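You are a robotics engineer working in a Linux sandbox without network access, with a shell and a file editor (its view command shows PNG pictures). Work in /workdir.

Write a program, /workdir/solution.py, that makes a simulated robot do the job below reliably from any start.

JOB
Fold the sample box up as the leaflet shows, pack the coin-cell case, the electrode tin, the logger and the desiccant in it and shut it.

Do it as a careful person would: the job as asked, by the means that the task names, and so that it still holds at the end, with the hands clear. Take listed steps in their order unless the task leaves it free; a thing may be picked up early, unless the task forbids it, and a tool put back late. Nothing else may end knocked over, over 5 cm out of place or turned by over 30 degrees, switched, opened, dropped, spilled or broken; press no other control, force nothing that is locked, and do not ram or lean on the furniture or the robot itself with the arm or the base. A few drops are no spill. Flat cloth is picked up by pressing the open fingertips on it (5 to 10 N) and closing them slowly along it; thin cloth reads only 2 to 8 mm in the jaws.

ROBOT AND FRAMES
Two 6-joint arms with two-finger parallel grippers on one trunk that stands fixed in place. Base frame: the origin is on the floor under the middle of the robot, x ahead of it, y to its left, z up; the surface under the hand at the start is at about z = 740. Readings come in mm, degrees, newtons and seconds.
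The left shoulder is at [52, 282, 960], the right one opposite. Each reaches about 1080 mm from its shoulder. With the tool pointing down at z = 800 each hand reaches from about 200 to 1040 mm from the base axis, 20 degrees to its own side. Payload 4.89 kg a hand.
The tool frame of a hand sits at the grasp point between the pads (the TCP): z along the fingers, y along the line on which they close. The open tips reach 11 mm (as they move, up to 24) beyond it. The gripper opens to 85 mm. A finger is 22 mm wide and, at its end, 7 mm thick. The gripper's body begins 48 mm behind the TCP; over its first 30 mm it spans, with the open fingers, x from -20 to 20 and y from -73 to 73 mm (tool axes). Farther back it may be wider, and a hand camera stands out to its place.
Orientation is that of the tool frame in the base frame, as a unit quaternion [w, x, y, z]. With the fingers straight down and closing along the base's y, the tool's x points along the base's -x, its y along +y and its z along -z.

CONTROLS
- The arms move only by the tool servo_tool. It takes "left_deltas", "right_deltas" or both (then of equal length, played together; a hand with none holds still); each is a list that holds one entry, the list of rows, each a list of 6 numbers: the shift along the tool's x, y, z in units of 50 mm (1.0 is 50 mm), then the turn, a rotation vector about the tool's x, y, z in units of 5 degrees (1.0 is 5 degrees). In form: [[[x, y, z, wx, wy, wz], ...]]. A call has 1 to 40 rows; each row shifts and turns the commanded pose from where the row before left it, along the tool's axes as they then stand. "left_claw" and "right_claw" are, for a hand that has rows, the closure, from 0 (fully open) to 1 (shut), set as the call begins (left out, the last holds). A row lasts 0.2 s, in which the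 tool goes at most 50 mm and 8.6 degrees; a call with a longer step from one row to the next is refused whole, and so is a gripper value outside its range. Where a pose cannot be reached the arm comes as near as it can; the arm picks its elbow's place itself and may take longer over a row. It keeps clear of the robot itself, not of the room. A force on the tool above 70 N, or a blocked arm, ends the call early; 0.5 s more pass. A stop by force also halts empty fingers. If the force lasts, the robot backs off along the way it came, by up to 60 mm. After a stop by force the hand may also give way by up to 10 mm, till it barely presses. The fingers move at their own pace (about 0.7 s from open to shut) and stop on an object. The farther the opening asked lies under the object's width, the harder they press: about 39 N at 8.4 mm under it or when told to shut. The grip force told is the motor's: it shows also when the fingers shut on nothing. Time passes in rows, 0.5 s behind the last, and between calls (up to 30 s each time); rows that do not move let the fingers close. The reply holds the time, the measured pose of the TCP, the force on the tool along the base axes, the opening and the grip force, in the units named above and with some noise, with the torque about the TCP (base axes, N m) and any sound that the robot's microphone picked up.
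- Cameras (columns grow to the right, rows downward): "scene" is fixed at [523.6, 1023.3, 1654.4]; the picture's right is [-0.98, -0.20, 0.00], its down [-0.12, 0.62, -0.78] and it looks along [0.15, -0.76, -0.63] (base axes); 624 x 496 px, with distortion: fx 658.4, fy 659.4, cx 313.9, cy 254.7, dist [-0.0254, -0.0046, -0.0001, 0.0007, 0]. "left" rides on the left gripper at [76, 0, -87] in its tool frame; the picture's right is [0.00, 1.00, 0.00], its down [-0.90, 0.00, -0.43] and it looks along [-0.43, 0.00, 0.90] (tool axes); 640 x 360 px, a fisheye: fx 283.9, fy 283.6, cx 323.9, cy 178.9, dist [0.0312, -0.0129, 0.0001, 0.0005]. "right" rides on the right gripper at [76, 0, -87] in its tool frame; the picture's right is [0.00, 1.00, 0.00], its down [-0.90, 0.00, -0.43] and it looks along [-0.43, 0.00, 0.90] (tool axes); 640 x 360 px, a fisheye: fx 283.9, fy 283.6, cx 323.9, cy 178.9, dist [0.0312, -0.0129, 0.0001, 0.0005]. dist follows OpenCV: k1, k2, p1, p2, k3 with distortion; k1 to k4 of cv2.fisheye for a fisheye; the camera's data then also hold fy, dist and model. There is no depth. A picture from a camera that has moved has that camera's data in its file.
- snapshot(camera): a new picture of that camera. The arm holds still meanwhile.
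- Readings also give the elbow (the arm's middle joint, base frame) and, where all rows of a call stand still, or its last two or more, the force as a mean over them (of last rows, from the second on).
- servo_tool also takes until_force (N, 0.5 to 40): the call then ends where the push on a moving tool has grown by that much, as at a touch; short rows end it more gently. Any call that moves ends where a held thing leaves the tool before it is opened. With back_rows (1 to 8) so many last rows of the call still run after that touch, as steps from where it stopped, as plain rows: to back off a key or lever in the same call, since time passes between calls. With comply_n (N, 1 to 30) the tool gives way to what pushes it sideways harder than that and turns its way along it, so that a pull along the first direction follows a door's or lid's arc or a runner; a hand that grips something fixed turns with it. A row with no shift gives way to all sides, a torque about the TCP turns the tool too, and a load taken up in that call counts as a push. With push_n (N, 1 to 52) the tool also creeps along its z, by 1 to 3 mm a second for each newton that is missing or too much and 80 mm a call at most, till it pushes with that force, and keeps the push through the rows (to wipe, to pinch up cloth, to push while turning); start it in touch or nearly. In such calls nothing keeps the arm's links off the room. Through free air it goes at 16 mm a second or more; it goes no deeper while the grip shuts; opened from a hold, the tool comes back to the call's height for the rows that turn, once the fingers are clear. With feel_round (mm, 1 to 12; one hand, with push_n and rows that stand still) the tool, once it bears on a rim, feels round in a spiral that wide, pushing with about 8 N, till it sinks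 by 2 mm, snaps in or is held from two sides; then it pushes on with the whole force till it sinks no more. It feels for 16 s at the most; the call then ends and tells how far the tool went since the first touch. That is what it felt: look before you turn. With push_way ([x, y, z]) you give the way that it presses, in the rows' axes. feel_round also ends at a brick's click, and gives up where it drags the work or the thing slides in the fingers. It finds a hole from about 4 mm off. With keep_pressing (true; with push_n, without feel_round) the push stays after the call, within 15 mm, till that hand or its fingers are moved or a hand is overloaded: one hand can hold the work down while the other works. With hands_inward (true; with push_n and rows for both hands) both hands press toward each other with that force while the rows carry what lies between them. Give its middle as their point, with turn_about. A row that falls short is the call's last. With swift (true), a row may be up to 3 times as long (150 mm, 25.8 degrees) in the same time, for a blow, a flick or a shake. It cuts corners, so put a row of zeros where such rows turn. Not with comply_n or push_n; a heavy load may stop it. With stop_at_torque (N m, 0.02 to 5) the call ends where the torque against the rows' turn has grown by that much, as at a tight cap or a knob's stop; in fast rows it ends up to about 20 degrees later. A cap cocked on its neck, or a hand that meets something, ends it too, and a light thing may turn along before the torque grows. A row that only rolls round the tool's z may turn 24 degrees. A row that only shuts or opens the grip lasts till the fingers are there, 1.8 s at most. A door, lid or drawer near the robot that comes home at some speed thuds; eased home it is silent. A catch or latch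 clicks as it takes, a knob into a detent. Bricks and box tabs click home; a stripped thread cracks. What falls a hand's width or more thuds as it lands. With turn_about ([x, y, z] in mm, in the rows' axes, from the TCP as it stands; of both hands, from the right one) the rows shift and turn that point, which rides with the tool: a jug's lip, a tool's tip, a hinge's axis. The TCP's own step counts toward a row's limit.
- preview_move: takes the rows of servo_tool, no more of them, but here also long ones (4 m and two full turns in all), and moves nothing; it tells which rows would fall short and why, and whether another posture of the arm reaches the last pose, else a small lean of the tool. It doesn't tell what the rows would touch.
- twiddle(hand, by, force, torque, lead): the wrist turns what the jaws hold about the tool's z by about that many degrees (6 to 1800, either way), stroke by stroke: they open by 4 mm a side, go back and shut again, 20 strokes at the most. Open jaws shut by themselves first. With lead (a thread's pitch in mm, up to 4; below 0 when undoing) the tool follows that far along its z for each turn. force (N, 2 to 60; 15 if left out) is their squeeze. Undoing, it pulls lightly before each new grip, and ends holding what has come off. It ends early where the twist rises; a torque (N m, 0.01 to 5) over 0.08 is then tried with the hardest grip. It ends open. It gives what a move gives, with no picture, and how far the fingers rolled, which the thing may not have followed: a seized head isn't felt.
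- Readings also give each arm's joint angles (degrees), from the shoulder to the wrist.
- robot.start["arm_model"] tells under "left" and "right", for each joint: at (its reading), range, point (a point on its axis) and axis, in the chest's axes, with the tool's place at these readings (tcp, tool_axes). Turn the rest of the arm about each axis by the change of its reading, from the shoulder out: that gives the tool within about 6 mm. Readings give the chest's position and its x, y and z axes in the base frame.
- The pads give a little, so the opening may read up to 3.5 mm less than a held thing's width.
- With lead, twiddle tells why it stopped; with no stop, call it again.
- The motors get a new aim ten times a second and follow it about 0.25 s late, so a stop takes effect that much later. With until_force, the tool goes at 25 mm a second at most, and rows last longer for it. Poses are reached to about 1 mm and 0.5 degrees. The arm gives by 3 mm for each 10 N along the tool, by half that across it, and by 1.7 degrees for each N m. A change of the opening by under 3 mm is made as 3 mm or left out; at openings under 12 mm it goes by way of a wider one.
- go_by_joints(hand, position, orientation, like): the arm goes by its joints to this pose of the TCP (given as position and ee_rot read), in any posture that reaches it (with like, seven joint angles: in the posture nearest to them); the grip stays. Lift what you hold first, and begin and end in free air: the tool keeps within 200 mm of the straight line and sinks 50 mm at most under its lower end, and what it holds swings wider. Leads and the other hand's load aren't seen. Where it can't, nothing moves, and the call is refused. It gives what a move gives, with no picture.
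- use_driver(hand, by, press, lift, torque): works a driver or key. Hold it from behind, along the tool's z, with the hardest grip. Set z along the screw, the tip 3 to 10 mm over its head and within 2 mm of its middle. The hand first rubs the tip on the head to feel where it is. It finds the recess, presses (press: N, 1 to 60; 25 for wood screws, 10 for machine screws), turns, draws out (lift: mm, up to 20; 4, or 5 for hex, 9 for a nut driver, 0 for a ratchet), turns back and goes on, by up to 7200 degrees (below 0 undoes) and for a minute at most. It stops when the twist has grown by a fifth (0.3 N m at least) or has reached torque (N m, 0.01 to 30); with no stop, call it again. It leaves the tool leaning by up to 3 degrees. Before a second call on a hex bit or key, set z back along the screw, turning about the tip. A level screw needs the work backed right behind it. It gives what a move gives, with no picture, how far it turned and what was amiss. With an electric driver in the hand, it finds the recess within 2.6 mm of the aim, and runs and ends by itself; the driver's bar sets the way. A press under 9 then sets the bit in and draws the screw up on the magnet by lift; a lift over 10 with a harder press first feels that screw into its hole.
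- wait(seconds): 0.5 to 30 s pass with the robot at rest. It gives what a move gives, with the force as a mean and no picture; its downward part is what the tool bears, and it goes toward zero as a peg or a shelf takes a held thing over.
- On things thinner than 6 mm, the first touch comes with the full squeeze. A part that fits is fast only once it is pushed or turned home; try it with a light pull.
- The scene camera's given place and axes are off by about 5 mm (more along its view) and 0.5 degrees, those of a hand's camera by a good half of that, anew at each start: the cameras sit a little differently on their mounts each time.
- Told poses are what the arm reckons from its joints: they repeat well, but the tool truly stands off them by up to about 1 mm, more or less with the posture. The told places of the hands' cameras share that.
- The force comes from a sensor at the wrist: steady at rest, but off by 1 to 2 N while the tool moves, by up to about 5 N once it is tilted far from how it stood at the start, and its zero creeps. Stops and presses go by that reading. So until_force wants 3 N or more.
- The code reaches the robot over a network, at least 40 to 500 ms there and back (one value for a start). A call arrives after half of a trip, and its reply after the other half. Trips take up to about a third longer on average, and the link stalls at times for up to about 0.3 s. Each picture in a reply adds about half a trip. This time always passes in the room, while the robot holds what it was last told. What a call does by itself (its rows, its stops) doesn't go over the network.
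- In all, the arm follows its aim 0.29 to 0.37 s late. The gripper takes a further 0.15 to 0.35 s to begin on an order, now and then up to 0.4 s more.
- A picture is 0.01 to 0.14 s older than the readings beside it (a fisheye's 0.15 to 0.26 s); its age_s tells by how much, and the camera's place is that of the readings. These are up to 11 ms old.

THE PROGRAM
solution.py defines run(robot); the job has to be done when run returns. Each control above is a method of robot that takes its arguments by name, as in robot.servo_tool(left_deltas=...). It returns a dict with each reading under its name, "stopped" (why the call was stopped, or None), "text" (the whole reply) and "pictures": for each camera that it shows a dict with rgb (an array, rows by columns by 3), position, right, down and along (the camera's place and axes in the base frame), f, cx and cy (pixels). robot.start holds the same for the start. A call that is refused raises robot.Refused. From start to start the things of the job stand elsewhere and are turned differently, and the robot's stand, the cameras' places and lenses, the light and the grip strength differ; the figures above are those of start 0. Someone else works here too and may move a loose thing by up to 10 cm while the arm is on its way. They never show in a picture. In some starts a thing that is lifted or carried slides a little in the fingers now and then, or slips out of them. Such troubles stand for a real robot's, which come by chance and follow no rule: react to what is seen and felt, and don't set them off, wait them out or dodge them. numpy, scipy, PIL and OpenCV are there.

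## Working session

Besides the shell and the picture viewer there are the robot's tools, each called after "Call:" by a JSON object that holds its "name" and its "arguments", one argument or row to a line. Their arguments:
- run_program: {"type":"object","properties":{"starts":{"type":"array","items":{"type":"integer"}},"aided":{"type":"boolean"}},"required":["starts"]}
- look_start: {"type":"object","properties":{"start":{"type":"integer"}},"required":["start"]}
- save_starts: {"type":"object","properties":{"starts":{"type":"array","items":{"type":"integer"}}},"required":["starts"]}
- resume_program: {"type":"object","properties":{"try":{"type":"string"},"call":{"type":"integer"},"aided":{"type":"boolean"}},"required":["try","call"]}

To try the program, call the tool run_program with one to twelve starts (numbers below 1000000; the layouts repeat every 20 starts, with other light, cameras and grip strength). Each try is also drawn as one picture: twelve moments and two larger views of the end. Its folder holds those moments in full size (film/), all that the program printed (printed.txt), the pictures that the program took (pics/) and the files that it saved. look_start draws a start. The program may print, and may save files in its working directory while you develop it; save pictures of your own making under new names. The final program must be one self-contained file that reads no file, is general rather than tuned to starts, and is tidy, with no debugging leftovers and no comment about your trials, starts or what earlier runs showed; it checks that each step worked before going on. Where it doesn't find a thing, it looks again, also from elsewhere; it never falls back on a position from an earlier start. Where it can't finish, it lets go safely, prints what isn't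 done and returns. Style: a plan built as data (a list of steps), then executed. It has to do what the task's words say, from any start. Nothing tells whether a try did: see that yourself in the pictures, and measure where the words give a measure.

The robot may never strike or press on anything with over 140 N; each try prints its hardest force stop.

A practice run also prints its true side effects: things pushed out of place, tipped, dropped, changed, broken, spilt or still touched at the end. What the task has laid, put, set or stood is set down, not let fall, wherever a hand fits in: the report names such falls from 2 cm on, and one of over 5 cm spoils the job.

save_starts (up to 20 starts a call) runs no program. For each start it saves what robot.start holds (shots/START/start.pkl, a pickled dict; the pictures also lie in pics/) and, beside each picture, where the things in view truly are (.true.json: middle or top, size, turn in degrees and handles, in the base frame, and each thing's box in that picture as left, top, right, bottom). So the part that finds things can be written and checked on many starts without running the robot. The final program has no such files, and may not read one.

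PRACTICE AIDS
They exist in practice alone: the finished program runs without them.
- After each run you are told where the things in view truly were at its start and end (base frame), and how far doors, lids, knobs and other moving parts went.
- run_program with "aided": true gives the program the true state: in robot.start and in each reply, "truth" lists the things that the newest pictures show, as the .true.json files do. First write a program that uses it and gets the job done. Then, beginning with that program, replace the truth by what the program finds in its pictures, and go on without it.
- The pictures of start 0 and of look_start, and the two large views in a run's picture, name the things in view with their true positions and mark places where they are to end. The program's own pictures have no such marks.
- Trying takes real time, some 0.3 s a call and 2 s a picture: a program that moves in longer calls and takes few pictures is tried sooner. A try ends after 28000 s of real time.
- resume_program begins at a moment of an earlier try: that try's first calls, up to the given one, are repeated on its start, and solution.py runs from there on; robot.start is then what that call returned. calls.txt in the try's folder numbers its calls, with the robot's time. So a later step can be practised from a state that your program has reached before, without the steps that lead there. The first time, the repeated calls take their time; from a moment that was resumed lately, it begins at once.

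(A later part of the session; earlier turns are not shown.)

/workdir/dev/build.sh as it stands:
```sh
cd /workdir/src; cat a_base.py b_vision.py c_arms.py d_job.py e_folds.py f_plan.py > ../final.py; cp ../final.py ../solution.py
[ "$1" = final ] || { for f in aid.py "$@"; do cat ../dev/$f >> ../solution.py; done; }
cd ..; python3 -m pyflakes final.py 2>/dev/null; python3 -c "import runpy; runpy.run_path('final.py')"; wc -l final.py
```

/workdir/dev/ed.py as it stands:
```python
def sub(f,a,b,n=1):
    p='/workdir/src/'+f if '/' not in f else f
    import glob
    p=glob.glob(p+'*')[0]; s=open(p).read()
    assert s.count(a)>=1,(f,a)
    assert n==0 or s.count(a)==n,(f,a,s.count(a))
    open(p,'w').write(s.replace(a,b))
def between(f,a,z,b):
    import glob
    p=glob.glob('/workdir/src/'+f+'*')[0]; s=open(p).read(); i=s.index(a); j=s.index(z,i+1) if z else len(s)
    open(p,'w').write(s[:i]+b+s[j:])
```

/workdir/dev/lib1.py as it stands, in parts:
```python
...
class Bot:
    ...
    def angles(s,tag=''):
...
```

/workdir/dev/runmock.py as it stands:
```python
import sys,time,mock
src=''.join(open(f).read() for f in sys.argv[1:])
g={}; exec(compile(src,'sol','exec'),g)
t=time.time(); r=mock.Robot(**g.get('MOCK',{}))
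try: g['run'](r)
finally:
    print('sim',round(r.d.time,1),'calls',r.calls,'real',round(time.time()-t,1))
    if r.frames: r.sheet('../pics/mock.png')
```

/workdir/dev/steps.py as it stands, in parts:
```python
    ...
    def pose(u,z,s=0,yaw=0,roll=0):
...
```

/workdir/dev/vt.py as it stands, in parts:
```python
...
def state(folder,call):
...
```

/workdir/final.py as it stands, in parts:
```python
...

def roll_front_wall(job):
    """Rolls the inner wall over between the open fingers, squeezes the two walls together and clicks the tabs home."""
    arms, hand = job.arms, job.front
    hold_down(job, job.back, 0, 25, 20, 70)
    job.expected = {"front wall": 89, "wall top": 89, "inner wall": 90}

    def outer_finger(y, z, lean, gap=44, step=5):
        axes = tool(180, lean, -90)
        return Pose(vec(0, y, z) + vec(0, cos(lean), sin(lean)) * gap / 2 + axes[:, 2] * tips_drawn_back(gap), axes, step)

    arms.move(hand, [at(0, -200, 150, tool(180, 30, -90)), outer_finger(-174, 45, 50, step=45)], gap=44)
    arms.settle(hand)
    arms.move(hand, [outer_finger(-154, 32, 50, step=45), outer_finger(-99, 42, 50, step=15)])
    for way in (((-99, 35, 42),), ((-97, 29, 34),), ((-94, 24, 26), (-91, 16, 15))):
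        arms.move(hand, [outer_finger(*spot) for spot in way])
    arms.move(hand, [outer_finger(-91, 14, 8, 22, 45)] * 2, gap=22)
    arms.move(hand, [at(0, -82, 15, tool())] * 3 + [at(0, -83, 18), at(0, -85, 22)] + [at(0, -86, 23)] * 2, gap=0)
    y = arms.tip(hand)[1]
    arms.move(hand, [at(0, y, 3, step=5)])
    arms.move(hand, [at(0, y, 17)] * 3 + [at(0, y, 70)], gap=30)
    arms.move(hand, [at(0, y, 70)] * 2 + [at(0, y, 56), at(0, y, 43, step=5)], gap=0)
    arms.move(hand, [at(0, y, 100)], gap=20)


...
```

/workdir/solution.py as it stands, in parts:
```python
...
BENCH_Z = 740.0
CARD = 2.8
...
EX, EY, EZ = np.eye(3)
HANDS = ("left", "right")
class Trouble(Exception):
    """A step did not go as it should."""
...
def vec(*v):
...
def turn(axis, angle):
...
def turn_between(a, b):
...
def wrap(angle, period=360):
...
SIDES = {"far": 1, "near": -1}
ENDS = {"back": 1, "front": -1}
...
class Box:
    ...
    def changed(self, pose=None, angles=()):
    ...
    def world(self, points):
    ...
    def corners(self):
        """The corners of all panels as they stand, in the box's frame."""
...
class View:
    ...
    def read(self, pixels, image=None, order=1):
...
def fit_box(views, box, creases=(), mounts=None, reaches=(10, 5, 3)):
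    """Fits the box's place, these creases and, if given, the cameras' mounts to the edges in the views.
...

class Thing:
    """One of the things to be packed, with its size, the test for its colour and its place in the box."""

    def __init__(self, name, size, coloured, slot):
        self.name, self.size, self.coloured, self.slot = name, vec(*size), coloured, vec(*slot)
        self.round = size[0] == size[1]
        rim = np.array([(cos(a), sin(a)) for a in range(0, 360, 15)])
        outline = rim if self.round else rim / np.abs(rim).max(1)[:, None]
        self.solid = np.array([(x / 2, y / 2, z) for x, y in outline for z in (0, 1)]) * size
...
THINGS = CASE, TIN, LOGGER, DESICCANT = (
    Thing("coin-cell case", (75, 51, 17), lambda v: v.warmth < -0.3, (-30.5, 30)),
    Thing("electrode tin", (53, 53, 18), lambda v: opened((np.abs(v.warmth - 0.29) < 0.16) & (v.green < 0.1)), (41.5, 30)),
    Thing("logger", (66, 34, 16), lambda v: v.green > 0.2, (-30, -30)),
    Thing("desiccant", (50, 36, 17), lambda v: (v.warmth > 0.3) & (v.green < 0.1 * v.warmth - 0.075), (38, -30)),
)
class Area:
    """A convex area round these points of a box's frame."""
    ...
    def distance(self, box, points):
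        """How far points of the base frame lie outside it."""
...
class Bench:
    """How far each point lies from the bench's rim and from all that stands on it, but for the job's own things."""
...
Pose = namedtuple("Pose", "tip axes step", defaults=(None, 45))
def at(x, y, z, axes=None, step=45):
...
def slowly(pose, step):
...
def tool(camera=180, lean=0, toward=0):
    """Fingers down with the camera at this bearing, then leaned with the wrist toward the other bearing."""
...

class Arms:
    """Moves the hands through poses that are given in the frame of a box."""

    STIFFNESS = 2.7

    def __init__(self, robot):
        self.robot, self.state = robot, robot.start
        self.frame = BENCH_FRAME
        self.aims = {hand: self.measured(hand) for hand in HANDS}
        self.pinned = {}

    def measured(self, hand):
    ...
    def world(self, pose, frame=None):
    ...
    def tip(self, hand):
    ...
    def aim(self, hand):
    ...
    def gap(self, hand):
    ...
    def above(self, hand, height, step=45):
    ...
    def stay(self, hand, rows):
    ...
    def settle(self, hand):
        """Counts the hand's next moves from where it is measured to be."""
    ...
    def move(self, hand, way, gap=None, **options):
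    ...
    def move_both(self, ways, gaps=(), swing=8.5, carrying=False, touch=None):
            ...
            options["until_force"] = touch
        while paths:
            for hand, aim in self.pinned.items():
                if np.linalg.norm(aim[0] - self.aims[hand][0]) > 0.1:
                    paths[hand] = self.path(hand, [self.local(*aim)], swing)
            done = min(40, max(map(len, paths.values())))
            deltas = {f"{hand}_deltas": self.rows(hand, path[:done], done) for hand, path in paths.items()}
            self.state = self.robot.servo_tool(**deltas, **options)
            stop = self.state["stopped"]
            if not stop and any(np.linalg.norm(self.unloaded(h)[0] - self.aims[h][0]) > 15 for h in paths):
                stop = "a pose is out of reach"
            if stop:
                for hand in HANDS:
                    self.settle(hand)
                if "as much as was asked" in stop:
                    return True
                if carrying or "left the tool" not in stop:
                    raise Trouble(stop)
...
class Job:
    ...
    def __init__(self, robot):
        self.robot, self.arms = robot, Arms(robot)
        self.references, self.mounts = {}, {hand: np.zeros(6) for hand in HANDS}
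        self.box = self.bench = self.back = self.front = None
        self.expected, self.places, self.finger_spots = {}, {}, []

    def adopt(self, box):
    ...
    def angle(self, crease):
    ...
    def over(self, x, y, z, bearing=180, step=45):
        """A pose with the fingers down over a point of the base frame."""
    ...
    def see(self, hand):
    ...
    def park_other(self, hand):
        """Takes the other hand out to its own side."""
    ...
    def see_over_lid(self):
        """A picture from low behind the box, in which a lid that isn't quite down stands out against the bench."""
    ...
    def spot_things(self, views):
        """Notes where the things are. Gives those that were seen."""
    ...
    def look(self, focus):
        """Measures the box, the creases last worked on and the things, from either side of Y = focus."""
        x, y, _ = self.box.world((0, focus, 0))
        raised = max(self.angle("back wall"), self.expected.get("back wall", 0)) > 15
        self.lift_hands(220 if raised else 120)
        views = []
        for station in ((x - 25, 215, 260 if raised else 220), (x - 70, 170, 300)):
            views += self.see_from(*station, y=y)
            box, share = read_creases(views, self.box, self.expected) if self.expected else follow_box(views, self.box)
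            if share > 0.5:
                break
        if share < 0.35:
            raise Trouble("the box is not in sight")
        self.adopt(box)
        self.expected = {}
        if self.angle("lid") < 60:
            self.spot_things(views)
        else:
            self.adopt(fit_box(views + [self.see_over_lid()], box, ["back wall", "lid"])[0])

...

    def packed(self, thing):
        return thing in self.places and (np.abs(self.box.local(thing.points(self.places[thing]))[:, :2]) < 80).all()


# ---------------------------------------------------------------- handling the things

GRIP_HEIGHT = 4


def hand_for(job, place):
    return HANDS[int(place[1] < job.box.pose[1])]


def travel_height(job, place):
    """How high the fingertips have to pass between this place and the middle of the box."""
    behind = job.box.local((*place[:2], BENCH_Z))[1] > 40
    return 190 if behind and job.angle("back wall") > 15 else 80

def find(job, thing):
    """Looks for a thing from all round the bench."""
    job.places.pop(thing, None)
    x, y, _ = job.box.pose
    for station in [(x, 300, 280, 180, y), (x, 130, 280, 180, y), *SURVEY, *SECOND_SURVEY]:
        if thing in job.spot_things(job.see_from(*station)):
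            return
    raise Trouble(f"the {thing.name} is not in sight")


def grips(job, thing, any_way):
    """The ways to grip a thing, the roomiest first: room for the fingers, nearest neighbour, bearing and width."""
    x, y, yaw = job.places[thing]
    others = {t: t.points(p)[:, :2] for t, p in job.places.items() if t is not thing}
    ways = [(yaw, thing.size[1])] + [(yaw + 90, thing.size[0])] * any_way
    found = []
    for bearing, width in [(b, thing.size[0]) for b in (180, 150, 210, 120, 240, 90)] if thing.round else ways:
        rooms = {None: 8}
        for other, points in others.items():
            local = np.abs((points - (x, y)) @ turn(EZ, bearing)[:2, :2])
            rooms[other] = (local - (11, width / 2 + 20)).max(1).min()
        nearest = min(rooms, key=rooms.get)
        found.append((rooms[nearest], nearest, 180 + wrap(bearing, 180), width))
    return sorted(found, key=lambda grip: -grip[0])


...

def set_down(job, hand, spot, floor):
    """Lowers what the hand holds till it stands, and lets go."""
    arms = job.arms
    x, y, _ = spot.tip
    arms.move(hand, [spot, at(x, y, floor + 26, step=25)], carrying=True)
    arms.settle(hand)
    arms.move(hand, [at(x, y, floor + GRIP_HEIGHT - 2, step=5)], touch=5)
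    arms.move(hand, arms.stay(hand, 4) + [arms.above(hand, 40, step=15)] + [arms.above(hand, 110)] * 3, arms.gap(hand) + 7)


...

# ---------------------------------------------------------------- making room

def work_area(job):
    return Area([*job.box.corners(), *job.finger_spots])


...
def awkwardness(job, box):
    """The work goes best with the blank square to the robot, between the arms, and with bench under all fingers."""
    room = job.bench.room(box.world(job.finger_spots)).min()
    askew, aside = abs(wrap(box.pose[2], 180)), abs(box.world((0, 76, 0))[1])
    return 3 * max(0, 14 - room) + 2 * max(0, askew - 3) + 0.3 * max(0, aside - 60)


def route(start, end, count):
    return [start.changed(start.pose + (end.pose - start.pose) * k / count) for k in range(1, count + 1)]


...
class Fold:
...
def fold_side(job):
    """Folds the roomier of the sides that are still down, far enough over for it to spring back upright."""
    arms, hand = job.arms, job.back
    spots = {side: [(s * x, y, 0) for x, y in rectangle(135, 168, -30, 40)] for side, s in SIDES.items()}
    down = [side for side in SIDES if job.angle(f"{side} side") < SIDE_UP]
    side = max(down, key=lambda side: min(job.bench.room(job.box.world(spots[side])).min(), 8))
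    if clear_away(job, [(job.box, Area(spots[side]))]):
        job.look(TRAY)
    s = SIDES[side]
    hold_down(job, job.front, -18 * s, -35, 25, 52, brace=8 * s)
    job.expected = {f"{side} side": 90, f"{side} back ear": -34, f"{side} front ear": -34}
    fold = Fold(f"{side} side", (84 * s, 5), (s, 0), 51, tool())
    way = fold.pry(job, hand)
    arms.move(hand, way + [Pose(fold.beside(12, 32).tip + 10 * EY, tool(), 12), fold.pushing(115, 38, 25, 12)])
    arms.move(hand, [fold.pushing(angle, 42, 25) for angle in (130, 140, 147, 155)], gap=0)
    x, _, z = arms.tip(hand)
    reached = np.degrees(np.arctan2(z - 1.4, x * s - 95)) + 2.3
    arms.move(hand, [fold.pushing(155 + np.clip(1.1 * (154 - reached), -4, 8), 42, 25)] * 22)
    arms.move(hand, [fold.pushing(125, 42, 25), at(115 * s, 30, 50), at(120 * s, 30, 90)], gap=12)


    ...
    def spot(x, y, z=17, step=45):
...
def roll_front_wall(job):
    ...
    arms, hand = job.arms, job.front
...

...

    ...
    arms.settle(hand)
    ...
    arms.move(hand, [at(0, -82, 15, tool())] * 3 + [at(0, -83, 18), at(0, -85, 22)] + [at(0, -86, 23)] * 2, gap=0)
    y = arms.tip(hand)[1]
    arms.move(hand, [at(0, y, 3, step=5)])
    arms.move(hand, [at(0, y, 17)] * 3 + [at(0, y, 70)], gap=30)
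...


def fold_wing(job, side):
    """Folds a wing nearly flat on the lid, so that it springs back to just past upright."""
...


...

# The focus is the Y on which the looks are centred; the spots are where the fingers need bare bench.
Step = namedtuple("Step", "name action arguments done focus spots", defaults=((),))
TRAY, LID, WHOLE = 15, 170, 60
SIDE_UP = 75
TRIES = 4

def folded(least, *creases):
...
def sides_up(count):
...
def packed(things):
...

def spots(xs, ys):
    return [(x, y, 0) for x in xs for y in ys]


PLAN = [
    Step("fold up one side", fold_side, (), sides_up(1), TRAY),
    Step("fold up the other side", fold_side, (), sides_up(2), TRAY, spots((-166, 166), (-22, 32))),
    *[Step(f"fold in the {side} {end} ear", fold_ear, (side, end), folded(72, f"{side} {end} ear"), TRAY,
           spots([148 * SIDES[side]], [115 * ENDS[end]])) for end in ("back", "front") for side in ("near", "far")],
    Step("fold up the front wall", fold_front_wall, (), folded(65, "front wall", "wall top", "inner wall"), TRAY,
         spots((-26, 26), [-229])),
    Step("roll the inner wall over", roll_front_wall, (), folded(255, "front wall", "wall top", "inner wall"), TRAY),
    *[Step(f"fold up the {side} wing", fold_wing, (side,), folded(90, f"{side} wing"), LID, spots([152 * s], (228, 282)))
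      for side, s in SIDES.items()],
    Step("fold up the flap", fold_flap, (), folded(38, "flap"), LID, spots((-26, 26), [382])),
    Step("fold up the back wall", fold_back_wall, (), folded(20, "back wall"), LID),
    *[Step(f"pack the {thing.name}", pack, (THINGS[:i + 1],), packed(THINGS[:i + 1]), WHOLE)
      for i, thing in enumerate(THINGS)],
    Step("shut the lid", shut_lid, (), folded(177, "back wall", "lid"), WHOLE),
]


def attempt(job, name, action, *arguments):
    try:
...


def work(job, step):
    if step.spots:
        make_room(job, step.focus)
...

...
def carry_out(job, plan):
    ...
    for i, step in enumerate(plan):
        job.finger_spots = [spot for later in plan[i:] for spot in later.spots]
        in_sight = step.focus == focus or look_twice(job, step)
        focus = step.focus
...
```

View /workdir/pics/a.png

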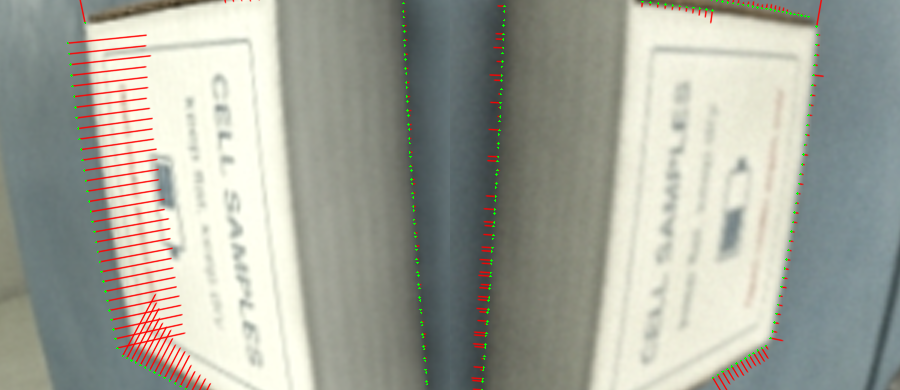

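```bash
cd /workdir; for s in 47 40; do awk '/STEP fold up the front wall/,/STEP fold up the far wing/' runs/038_start$s/log.txt | grep -E "roll_front|hold_down:954|look" | sed 's/NBE=.. //g; s/FBE=.. //g; s/[NF]FE=.. //g; s/[NF]S=.. //g; s/roll_front_wall//; s/  */ /g' | cut -c1-135 | head -$((s==47?24:12)); echo; done
```

```text
 m116 hold_down:954 |r [ 0.6 23.9 -3.1] e[ 0.6 -1.1 10.9] F[-2.6 1. 23.7] g76 box[ 0.2 -0. ] y-0 
 look 126 t243 [591. 158. 178.3] q0.94 FW=47/48 WT=34/34 IW=5/1 | true box[-0. 0.] y-0 IW=1 WT=34 FW=48 
 m129 hold_down:954 |r [ 0.6 24.4 -2.6] e[ 0.6 -0.6 11.4] F[-2.5 0.2 24.7] g75 box[-0. 0.] y-0 FW=48 WT=34 IW=1 
 m130 :1072 |l [ 0.1 -157.7 60.9] e[0.1 0.6 0.4] F[ 0.2 -1. 0.7] g44 box[-0. 0.] y-0 IW=1 WT=34 FW=48 
 m131 :1074 |l [ 0.3 -83.4 58. ] e[ 0.3 -0.2 0.5] F[-0.1 -2.8 0.6] g44 box[-0. 0.] y-0 WT=40 IW=2 FW=90 
 m132 :1076 |l [ 0.2 -81.4 49.1] e[ 0.2 -0.2 1. ] F[-0.9 -1.4 4.4] g45 box[-0. 0.] y-0 WT=60 IW=6 FW=88 
 m133 :1076 |l [ 0.2 -78.2 41.2] e[ 0.2 -0.6 1.6] F[-1.3 -1.4 4. ] g45 box[-0. 0.] y-0 WT=78 FW=90 IW=8 
 m134 :1076 |l [ 0.7 -69.1 22.7] e[0.7 0.2 3. ] F[-0.3 -0.5 4.6] g44 box[-0. 0.] y-0 WT=98 IW=24 FW=90 
 m135 :1077 |l [ 0.2 -78.9 15.9] e[0.2 1.1 0.6] F[0.5 4.5 0.9] g23 box[-0. 0.] y-0 WT=97 FW=90 IW=60 
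 m137 :1078 |l [ -0.2 -85.7 19.8] e[-0.2 0.3 -3.2] F[ 0.2 -0.4 -7.6] g15 box[-0.1 -2. ] y1 WT=75 IW=96 FW=89 
 m138 :1080 |l [ 1.5 -85.6 14.4] e[ 1.5 0.1 11.4] F[-5.3 -3.5 27.1] g16 box[-0.1 -2. ] y1 IW=97 FW=89 WT=74 
 m139 :1081 |l [ -0.3 -85.5 68.9] e[-0.3 0.2 -1.1] F[-0.7 0.2 -0.9] g30 box[-0.1 -2. ] y1 IW=52 WT=54 FW=51 
 m140 :1082 |l [ 0.3 -84.6 53.7] e[ 0.3 1.1 10.7] F[-7.9 0.8 28.1] g0 box[-0.1 -2. ] y1 IW=63 WT=58 FW=50 
 m141 :1083 |l [ -0.5 -85.3 99.1] e[-0.5 0.4 -0.9] F[-0.2 0.5 -0.7] g20 box[-0.1 -2. ] y1 IW=52 WT=54 FW=50 
 look 147 t278 [590.9 159.9 178.7] q0.90 FW=47/50 WT=48/54 IW=61/52 | true box[ 0.1 -0.1] y0 IW=52 WT=54 FW=50 
 m150 hold_down:954 |r [ 1.1 24. -2.6] e[ 1.1 -1. 11.4] F[-2.6 0.6 24.2] g74 box[ 0.1 -0.1] y0 IW=52 FW=50 WT=54 
 m151 :1072 |l [ 0.1 -158.4 61.2] e[ 0.1 -0.2 0.7] F[ 0.2 -1. 0.1] g44 box[ 0.1 -0.1] y0 WT=54 IW=52 FW=50 
 m152 :1074 |l [ -0.8 -83.6 57.8] e[-0.8 -0.3 0.3] F[ 1.1 -2.7 -0.2] g45 box[ 0.1 -0.1] y0 WT=54 IW=52 FW=77 
 m153 :1076 |l [ 0.1 -81.5 47.9] e[ 0.1 -0.2 -0.2] F[-0.8 -3.1 0.7] g45 box[ 0.1 -0.1] y0 WT=54 IW=52 FW=74 
 m154 :1076 |l [ 0.3 -77.3 39.9] e[0.3 0.3 0.4] F[ 0.4 -2.2 1.3] g45 box[ 0.1 -0.1] y0 WT=56 IW=52 FW=76 
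 m155 :1076 |l [ -0.3 -68.9 20.8] e[-0.3 0.3 1.1] F[-0.4 -3.2 1. ] g44 box[ 0.1 -0.1] y0 IW=62 WT=67 FW=88 
 m156 :1077 |l [ -0.6 -79.6 14.3] e[-0.6 0.5 -0.9] F[ 0.5 -0.6 -0.1] g24 box[ 0.1 -0.1] y0 IW=86 FW=88 WT=73 
 m157 :1078 |l [ -0.2 -86. 20.3] e[-0.2 0. -2.7] F[ 1.4 -1.7 -9. ] g10 box[ 0.1 -0.1] y0 IW=110 FW=90 WT=70 BW=2 
 m158 :1080 |l [ 0.7 -86.2 12.7] e[ 0.7 -0.2 9.7] F[-7.1 -6. 21.5] g9 box[ 1.1 -0.1] y0 IW=100 FW=90 WT=80 

 m144 hold_down:954 |r [ 0.6 23.9 -2.9] e[ 0.6 -1.1 11.1] F[-3.3 -0.3 22.4] g76 box[ 0.6 -0.3] y-0 
 look 154 t295 [694.8 40.5 178.2] q0.94 FW=47/48 WT=34/35 IW=5/1 | true box[ 1.2 -0.5] y-0 WT=35 FW=48 IW=1 
 m157 hold_down:954 |r [ 0.8 23.8 -3. ] e[ 0.8 -1.2 11. ] F[-2.4 -1.1 22.8] g76 box[ 1.2 -0.5] y-0 FW=48 WT=35 IW=1 
 m158 :1072 |l [ 0.1 -158.2 60.2] e[ 0.1 0. -0.3] F[-0.1 -0.5 1.1] g44 box[ 1.2 -0.5] y-0 IW=1 WT=35 FW=48 
 m159 :1074 |l [ -0.7 -83.3 57.8] e[-0.7 -0. 0.3] F[-0.1 -1.3 1.4] g44 box[ 1.2 -0.5] y-0 WT=40 IW=2 FW=90 
 m160 :1076 |l [ -0.6 -80.4 49.4] e[-0.6 0.8 1.3] F[-1. -0.4 4.4] g45 box[ 1.2 -0.5] y-0 WT=59 IW=6 FW=89 
 m161 :1076 |l [ -0.5 -78.4 41.1] e[-0.5 -0.8 1.6] F[-0.6 -2.4 5.1] g45 box[ 1.2 -0.5] y-0 WT=77 FW=90 IW=9 
 m162 :1076 |l [ -0.2 -68.7 21.6] e[-0.2 0.5 2. ] F[ 0.1 -0.1 4.9] g45 box[ 1.2 -0.5] y-0 WT=98 IW=24 FW=90 
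 m163 :1077 |l [ -0.7 -79.1 16. ] e[-0.7 0.9 0.8] F[-1.6 1.7 2.2] g24 box[ 1.2 -0.5] y-0 WT=98 FW=90 IW=60 
 m164 :1078 |l [ -0.6 -87.3 21.2] e[-0.6 -1.3 -1.8] F[ 0.7 -5.8 -6.5] g10 box[ 1.2 -1.5] y-0 WT=70 IW=110 FW=90 
 m165 :1080 |l [ 1.1 -87.5 14.1] e[ 1.1 -0.2 11.1] F[-4.3 -2.4 20.4] g9 box[ 1.2 -1.5] y-0 IW=100 FW=90 WT=80 
 m166 :1081 |l [ -0. -87.7 70. ] e[-0. -0.5 0. ] F[-0.2 -0.6 -0.1] g30 box[ 1.2 -1.5] y-0 WT=80 IW=99 FW=90 
```

```bash
cd /workdir; python3 - <<'E'
exec(open('/workdir/dev/ed.py').read())
sub('b_','class Thing:','''def read_lid(view, box):
    """Measures a lid that is nearly shut by how far its edge stands above the front wall."""
    guesses = [box] + [box.changed(angles={"lid": slope - box.angles["back wall"]}) for slope in (177, 174, 170, 165)]
    return max((fit_box([view], guess, ["lid"], reaches=(5, 3)) for guess in guesses), key=lambda fit: fit[1])[0]


class Thing:''')
sub('d_','self.adopt(fit_box(views + [self.see_over_lid()], box, ["back wall", "lid"])[0])','self.adopt(read_lid(self.see_over_lid(), box))')
sub('c_','class Arms:','''SHOULDERS = {"left": vec(60, 420), "right": vec(60, -420)}
REACH = 895


def overstretch(hand, points):
    """How far these points of the base frame lie beyond the arm's easy reach over the bench."""
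    return np.maximum(np.linalg.norm(np.asarray(points)[..., :2] - SHOULDERS[hand], axis=-1) - REACH, 0)


class Arms:''')
sub('c_','        self.pinned = {}\n','        self.pinned, self.clicks = {}, 0\n')
sub('c_','''            stop = self.state["stopped"]
''','''            self.clicks += self.state["text"].count("click")
            stop = self.state["stopped"]
''')
sub('d_','self.expected, self.places, self.finger_spots = {}, {}, []','self.expected, self.places = {}, {}')
between('d_','    def packed(self','def find','''    def packed(self, thing):
        """Whether a thing lies in the box, clear of where the wings and the flap come down."""
        if thing not in self.places:
            return False
        x, y, _ = self.box.local(thing.points(self.places[thing])).T
        return np.abs(x).max() < 75 and y.min() > -70 and y.max() < 88


# ---------------------------------------------------------------- handling the things

GRIP_HEIGHT, CARRY_HEIGHT, OVER_LID = 4, 80, 190
BESIDE_LID = 138
WALLS = [point for u in range(-80, 81, 5) for point in ((83, u, 0), (-83, u, 0), (u, -81, 0), (u, 85, 0))]


''')
between('d_','def grips','def set_down','''Grip = namedtuple("Grip", "room neighbour bearing width")


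def best_grip(job, thing):
    """The grip across the thing if the fingers have room for it, else the roomiest one."""
    x, y, yaw = job.places[thing]
    obstacles = {other: other.points(place) for other, place in job.places.items() if other is not thing}
    if job.angle("inner wall") > 60:
        obstacles[None] = job.box.world(WALLS)
    ways = [(yaw, thing.size[1]), (yaw + 90, thing.size[0])]
    grips = []
    for bearing, width in [(b, thing.size[0]) for b in (180, 150, 210, 120, 240, 90)] if thing.round else ways:
        grip = Grip(3, None, 180 + wrap(bearing, 180), width)
        for other, points in obstacles.items():
            local = np.abs((points[:, :2] - (x, y)) @ turn(EZ, bearing)[:2, :2])
            room = (local - (11, width / 2 + 18)).max(1).min()
            grip = grip._replace(room=room, neighbour=other) if room < grip.room else grip
        grips.append(grip)
    return max(grips, key=lambda grip: grip.room)


def hover(job, thing):
    """Brings a hand over a thing, as seen from close above. Gives the hand and its grip."""
    arms = job.arms
    for _ in range(4):
        if thing not in job.places:
            find(job, thing)
        place, bearing = job.places[thing][:2], best_grip(job, thing).bearing
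        hand = HANDS[int(place[1] < 0)]
        job.park_other(hand)
        out = place - SHOULDERS[hand]
        nearby = SHOULDERS[hand] + out * min(1, (REACH - 45) / np.linalg.norm(out))
        height = OVER_LID if job.angle("back wall") > 15 else 100
        way = [arms.above(hand, height), job.over(*nearby, height, bearing)] + [job.over(*place, 100, bearing)] * 3
        arms.move(hand, way, gap=85)
        if thing not in job.spot_things([job.see(hand)]):
            find(job, thing)
        elif np.linalg.norm(job.places[thing][:2] - place) < 20:
            return hand, best_grip(job, thing)
    raise Trouble(f"the {thing.name} doesn't show from close by")


''')
between('d_','def set_down','# ---------------------------------------------------------------- making room','''def set_down(job, hand, floor):
    """Lowers what the hand holds till it stands, and lets go."""
    arms = job.arms
    x, y, _ = arms.aim(hand).tip
    arms.move(hand, [at(x, y, floor + 28, step=25)], carrying=True)
    arms.settle(hand)
    arms.move(hand, [at(x, y, floor + GRIP_HEIGHT - 2, step=5)], touch=5)
    arms.move(hand, arms.stay(hand, 4) + [arms.above(hand, 40, step=15)] + [arms.above(hand, 110)] * 3, arms.gap(hand) + 7)


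def pick_up(job, thing, hand, grip):
    arms = job.arms
    x, y, _ = job.places[thing]
    arms.settle(hand)
    arms.move(hand, [job.over(x, y, 66, grip.bearing)] * 2, gap=min(grip.width + 14, 85))
    if arms.move(hand, [job.over(x, y, GRIP_HEIGHT, grip.bearing, 5)], touch=8):
        raise Trouble(f"the fingers met something beside the {thing.name}")
    arms.move(hand, arms.stay(hand, 4), gap=grip.width - 9)
    if abs(arms.gap(hand) - grip.width + 1) > 5:
        arms.move(hand, arms.stay(hand, 3), gap=min(arms.gap(hand) + 14, 85))
        raise Trouble(f"the {thing.name} is not in the fingers")


def carry(job, thing, hand, grip, way, floor):
    """Picks up the thing under the hand, takes it along the way and sets it down."""
    arms = job.arms
    pick_up(job, thing, hand, grip)
    yaw, start = job.places.pop(thing)[2], arms.aim(hand)
    way = [arms.above(hand, 20, step=10), arms.above(hand, way[0].tip[2], step=30)] + [slowly(pose, 30) for pose in way]
    try:
        arms.move(hand, way, carrying=True)
        set_down(job, hand, floor)
    except Trouble:
        if abs(arms.gap(hand) - grip.width + 1) < 4:
            arms.move(hand, [arms.above(hand, way[1].tip[2])] + way[:0:-1] + [Pose(way[1].tip, start.axes)])
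            set_down(job, hand, 0)
        raise
    turned = turn_between(arms.world(way[-1])[1].T, arms.world(start)[1].T)[2]
    job.places[thing] = vec(*job.box.world(way[-1].tip)[:2], yaw + turned)
    job.spot_things([job.see(hand)])


def set_aside(job, thing, areas):
    """Moves a thing to the nearest free spot that is well outside these areas."""
    hand, grip = hover(job, thing)
    place = job.places[thing]
    spots = Bench.GRID[::3, ::3].reshape(-1, 3)
    free = (job.bench.room(spots) > thing.radius + 30) & (overstretch(hand, spots) == 0)
    free &= (np.abs(spots[:, 1]) < 580) & (spots[:, 1] * place[1] > 0)
    for box, area in areas:
        free &= area.distance(box, spots) > thing.radius + 20
    for other, its_place in job.places.items():
        if other is not thing:
            free &= np.linalg.norm(spots[:, :2] - its_place[:2], axis=1) > thing.radius + other.radius + 30
    if not free.any():
        raise Trouble(f"there is no free spot for the {thing.name}")
    x, y, _ = min(spots[free], key=lambda spot: np.linalg.norm(spot[:2] - place[:2]))
    carry(job, thing, hand, grip, [job.over(x, y, 30, grip.bearing)], 0)


def pack(job, things):
    """Packs the first of these things that isn't in the box, going round the raised lid."""
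    thing = next(thing for thing in things if not job.packed(thing))
    hand, grip = hover(job, thing)
    if job.packed(thing):
        return
    if grip.room < 0 and grip.neighbour and not job.packed(grip.neighbour):
        set_aside(job, grip.neighbour, [(job.box, work_area(job))])
        hand, grip = hover(job, thing)
    axes = tool() if grip.width == thing.size[1] else tool(90 if hand == job.back else -90)
    x, y, _ = job.box.local((*job.places[thing][:2], BENCH_Z))
    side = 1 if x > 40 else -1
    detour = [(side * max(side * x, BESIDE_LID), y), (side * BESIDE_LID, thing.slot[1])] if y > 90 else []
    carry(job, thing, hand, grip, [at(*point, CARRY_HEIGHT, axes) for point in (*detour, thing.slot)], CARD)


''')
sub('d_','''def work_area(job):
    return Area([*job.box.corners(), *job.finger_spots])
''','''# Where the fingers need bare bench for each fold.
FINGER_SPOTS = {
    **{f"{side} side": [(166 * s, -22), (166 * s, 32)] for side, s in SIDES.items()},
    **{f"{side} {end} ear": [(148 * s, 115 * e)] for side, s in SIDES.items() for end, e in ENDS.items()},
    **{f"{side} wing": [(152 * s, 228), (152 * s, 282)] for side, s in SIDES.items()},
    "front wall": [(-26, -229), (26, -229)],
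    "flap": [(-26, 382), (26, 382)],
}


def finger_spots(job):
    """Those of the folds that are still to come."""
    spots = [(x, y, 0) for crease, spots in FINGER_SPOTS.items() if job.angle(crease) < 30 for x, y in spots]
    return np.array(spots + [(0, 0, 0)], float)


def work_area(job):
    return Area([*job.box.corners(), *finger_spots(job)])
''')
between('d_','    room = job.bench.room(box.world(job.finger_spots))','def route','''    spots = finger_spots(job)
    points = box.world(spots)
    room = job.bench.room(points).min()
    beyond = np.where(spots[:, 1] > -50, overstretch(job.back, points), overstretch(job.front, points)).max()
    askew, aside = abs(wrap(box.pose[2], 180)), abs(box.world((0, 76, 0))[1])
    return 3 * max(0, 14 - room) + 3 * beyond + 2 * max(0, askew - 3) + 0.3 * max(0, aside - 60)


''')
sub('d_','with the blank square to the robot, between the arms, and with bench under all fingers','with the blank square to the robot, within reach, and with bench under all fingers')
sub('e_','''    """Folds the roomier of the sides''','''    """Folds the handier of the sides''')
sub('e_','''    side = max(down, key=lambda side: min(job.bench.room(job.box.world(spots[side])).min(), 8))
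''','''    points = {side: job.box.world(spots[side]) for side in down}
    side = max(down, key=lambda side: min(job.bench.room(points[side]).min(), 8) - overstretch(hand, points[side]).max())
''')
between('e_','''    y = arms.tip(hand)[1]
''','def fold_wing','''    y, flat = arms.tip(hand)[1], arms.gap(hand) < 13
    if flat:
        arms.move(hand, [at(0, y, 3, step=5)])
    arms.move(hand, [at(0, y, 17)] * 3 + [at(0, y, 70)], gap=30)
    if not flat:
        raise Trouble("the inner wall didn't come flat against the front wall")
    for x in (0, -46, 46):
        if x == 0 or arms.clicks < 2:
            arms.move(hand, [at(x, y, 70)] * 2 + [at(x, y, 56), at(x, y, 43, step=5)], gap=0)
            arms.move(hand, [at(x, y, 70)])
    arms.move(hand, [arms.above(hand, 100)], gap=20)


''')
between('f_','# The focus is','TRAY,','''# The focus is the Y on which the looks are centred; with room, the box is first put where the fingers can get at it.
Step = namedtuple("Step", "name action arguments done focus room", defaults=(False,))

''')
between('f_','def spots(','def attempt','''PLAN = [
    Step("fold up one side", fold_side, (), sides_up(1), TRAY),
    Step("fold up the other side", fold_side, (), sides_up(2), TRAY, room=True),
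    *[Step(f"fold in the {side} {end} ear", fold_ear, (side, end), folded(72, f"{side} {end} ear"), TRAY, room=True)
      for end in ("back", "front") for side in ("near", "far")],
    Step("fold up the front wall", fold_front_wall, (), folded(65, *DOUBLE_WALL), TRAY, room=True),
    Step("roll the inner wall over", roll_front_wall, (), folded(255, *DOUBLE_WALL), TRAY),
    *[Step(f"fold up the {side} wing", fold_wing, (side,), folded(90, f"{side} wing"), LID, room=True) for side in SIDES],
    Step("fold up the flap", fold_flap, (), folded(38, "flap"), LID, room=True),
    Step("fold up the back wall", fold_back_wall, (), folded(20, "back wall"), LID),
    *[Step(f"pack the {thing.name}", pack, (THINGS[:i + 1],), packed(THINGS[:i + 1]), WHOLE)
      for i, thing in enumerate(THINGS)],
    Step("shut the lid", shut_lid, (), folded(177, "back wall", "lid"), WHOLE),
]


''')
sub('f_','SIDE_UP = 75\n','DOUBLE_WALL = ("front wall", "wall top", "inner wall")\nSIDE_UP = 75\n')
sub('f_','    if step.spots:','    if step.room:')
sub('f_','        job.finger_spots = [spot for later in plan[i:] for spot in later.spots]\n','')
E
grep -n "click" dev/mock*.py | head -3
bash dev/build.sh mockjob.py; cd dev; timeout 500 python3 runmock.py ../solution.py | tail -5; grep -E "TROUBLE|END|LOGERR" -A6 log.txt | cut -c1-120 | head -20; rm -f state*.pkl truth.jsonl
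```

```text
dev/mock.py:136:        if getattr(s,'sound',0): r['text']+=' sound: click'; s.sound=False
1326 final.py
pack the desiccant: the fingers met something beside the electrode tin
pack the desiccant: the fingers met something beside the desiccant
pack the desiccant: the fingers met something beside the desiccant
Not done: pack the desiccant; shut the lid
sim 569.4 calls 271 real 68.9
  TROUBLE 210 Trouble('the fingers met something beside the electrode tin')
   ! 211  
   ! 212  
   ! 213  
  look [497.1  39.9  74.7] {'FW': 90, 'WT': 90, 'IW': 90, 'BW': 37, 'flap': 53, 'FS': 90, 'FWG': 97, 'FBE': 89, 'FFE': 9
STEP pack the desiccant 213
   ! 214  
--
  TROUBLE 218 Trouble('the fingers met something beside the desiccant')
   ! 219  
   ! 220  
   ! 221  
  look [493.7  37.7  76.5] {'FW': 90, 'WT': 90, 'IW': 90, 'BW': 37, 'flap': 53, 'FS': 90, 'FWG': 97, 'FBE': 89, 'FFE': 9
STEP pack the desiccant 221
   ! 222  
--
  TROUBLE 226 Trouble('the fingers met something beside the desiccant')
   ! 227  
   ! 228  
   ! 229  
```

```bash
cd /workdir; python3 - <<'E'
exec(open('/workdir/dev/ed.py').read())
sub('d_','[arms.above(hand, way[1].tip[2])] + way[:0:-1] + [Pose(way[1].tip, start.axes)]','[arms.above(hand, OVER_LID), at(*start.tip[:2], OVER_LID, start.axes)]')
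E
grep -n "until_force" -A3 dev/mockjob.py dev/mock.py | cut -c1-220 | head; awk '/STEP pack the desiccant/' dev/log.txt | head -1; grep -E "pick_up|hover" dev/log.txt | tail -12 | cut -c1-80
```

```text
dev/mock.py:145:    def servo_tool(s,left_deltas=None,right_deltas=None,left_claw=None,right_claw=None,until_force=None,**kw):
dev/mock.py-146-        rows={h:v[0] for h,v in (('left',left_deltas),('right',right_deltas)) if v}
dev/mock.py-147-        for h,c in (('left',left_claw),('right',right_claw)):
dev/mock.py-148-            if c is not None: s.want[h]=85*(1-c) if c<1 else -9
--
dev/mock.py:154:                if until_force: n=max(n,int(np.linalg.norm(r[:3])*200))
dev/mock.py-155-            for k in range(1,n+1):
dev/mock.py-156-                for h in rows:
dev/mock.py-157-                    r=np.array(rows[h][i])*k/n; p,R=st[h]
--
STEP pack the desiccant 194
   m199 pick_up:827 |l [353.7 -63.    4.1] e[ 0.  -0.   0.1] F[ 0.  -0.   0.1] g
   m208 hover:802 |l [ 38.3 -46.8  99.9] e[-0.   0.  -0.1] F[0. 0. 0.] g85 box[-
   m209 pick_up:824 |l [ 37.3 -46.6  66. ] e[-0.  0. -0.] F[0. 0. 0.] g67 box[-1
   m210 pick_up:825 |l [ 37.1 -46.5  47. ] e[0. 0. 0.] F[-0.2  0.1  1.3] g67 box
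   m215 hover:802 |l [ 37.7 -50.1  99.6] e[ 0.1 -0.  -0.4] F[0. 0. 0.] g85 box[-
   m216 hover:802 |l [ 38.5 -52.1  99.6] e[ 0.1 -0.  -0.4] F[0. 0. 0.] g85 box[-
   m217 pick_up:824 |l [ 37.5 -52.1  66. ] e[-0. -0. -0.] F[0. 0. 0.] g50 box[-1
   m218 pick_up:825 |l [ 37.3 -52.   50.7] e[0. 0. 0.] F[-0.1  0.1  1.4] g50 box
   m223 hover:802 |l [ 37.  -53.5  99.7] e[ 0.  -0.  -0.3] F[0. 0. 0.] g85 box[-
   m224 hover:802 |l [ 35.8 -55.6  99.7] e[ 0.  -0.  -0.3] F[0. 0. 0.] g85 box[-
   m225 pick_up:824 |l [ 35.1 -55.2  66. ] e[-0.  0. -0.] F[0. 0. 0.] g50 box[-1
   m226 pick_up:825 |l [ 35.  -55.1  50.7] e[0. 0. 0.] F[0. 0. 0.] g50 box[-1.7 
```

```bash
cd /workdir; bash dev/build.sh; wc -l src/* solution.py final.py; ls runs | tail -20
```

```text
1326 final.py
   127 src/a_base.py
   359 src/b_vision.py
   140 src/c_arms.py
   358 src/d_job.py
   261 src/e_folds.py
    81 src/f_plan.py
  1409 solution.py
  1326 final.py
  4061 total
035_start23
035_start24
035_start25
035_start26
035_start27
035_start28
035_start29
036_start30
036_start31
036_start32
036_start33
036_start36
038_start40
038_start41
038_start42
038_start43
038_start44
038_start45
038_start46
038_start47
```

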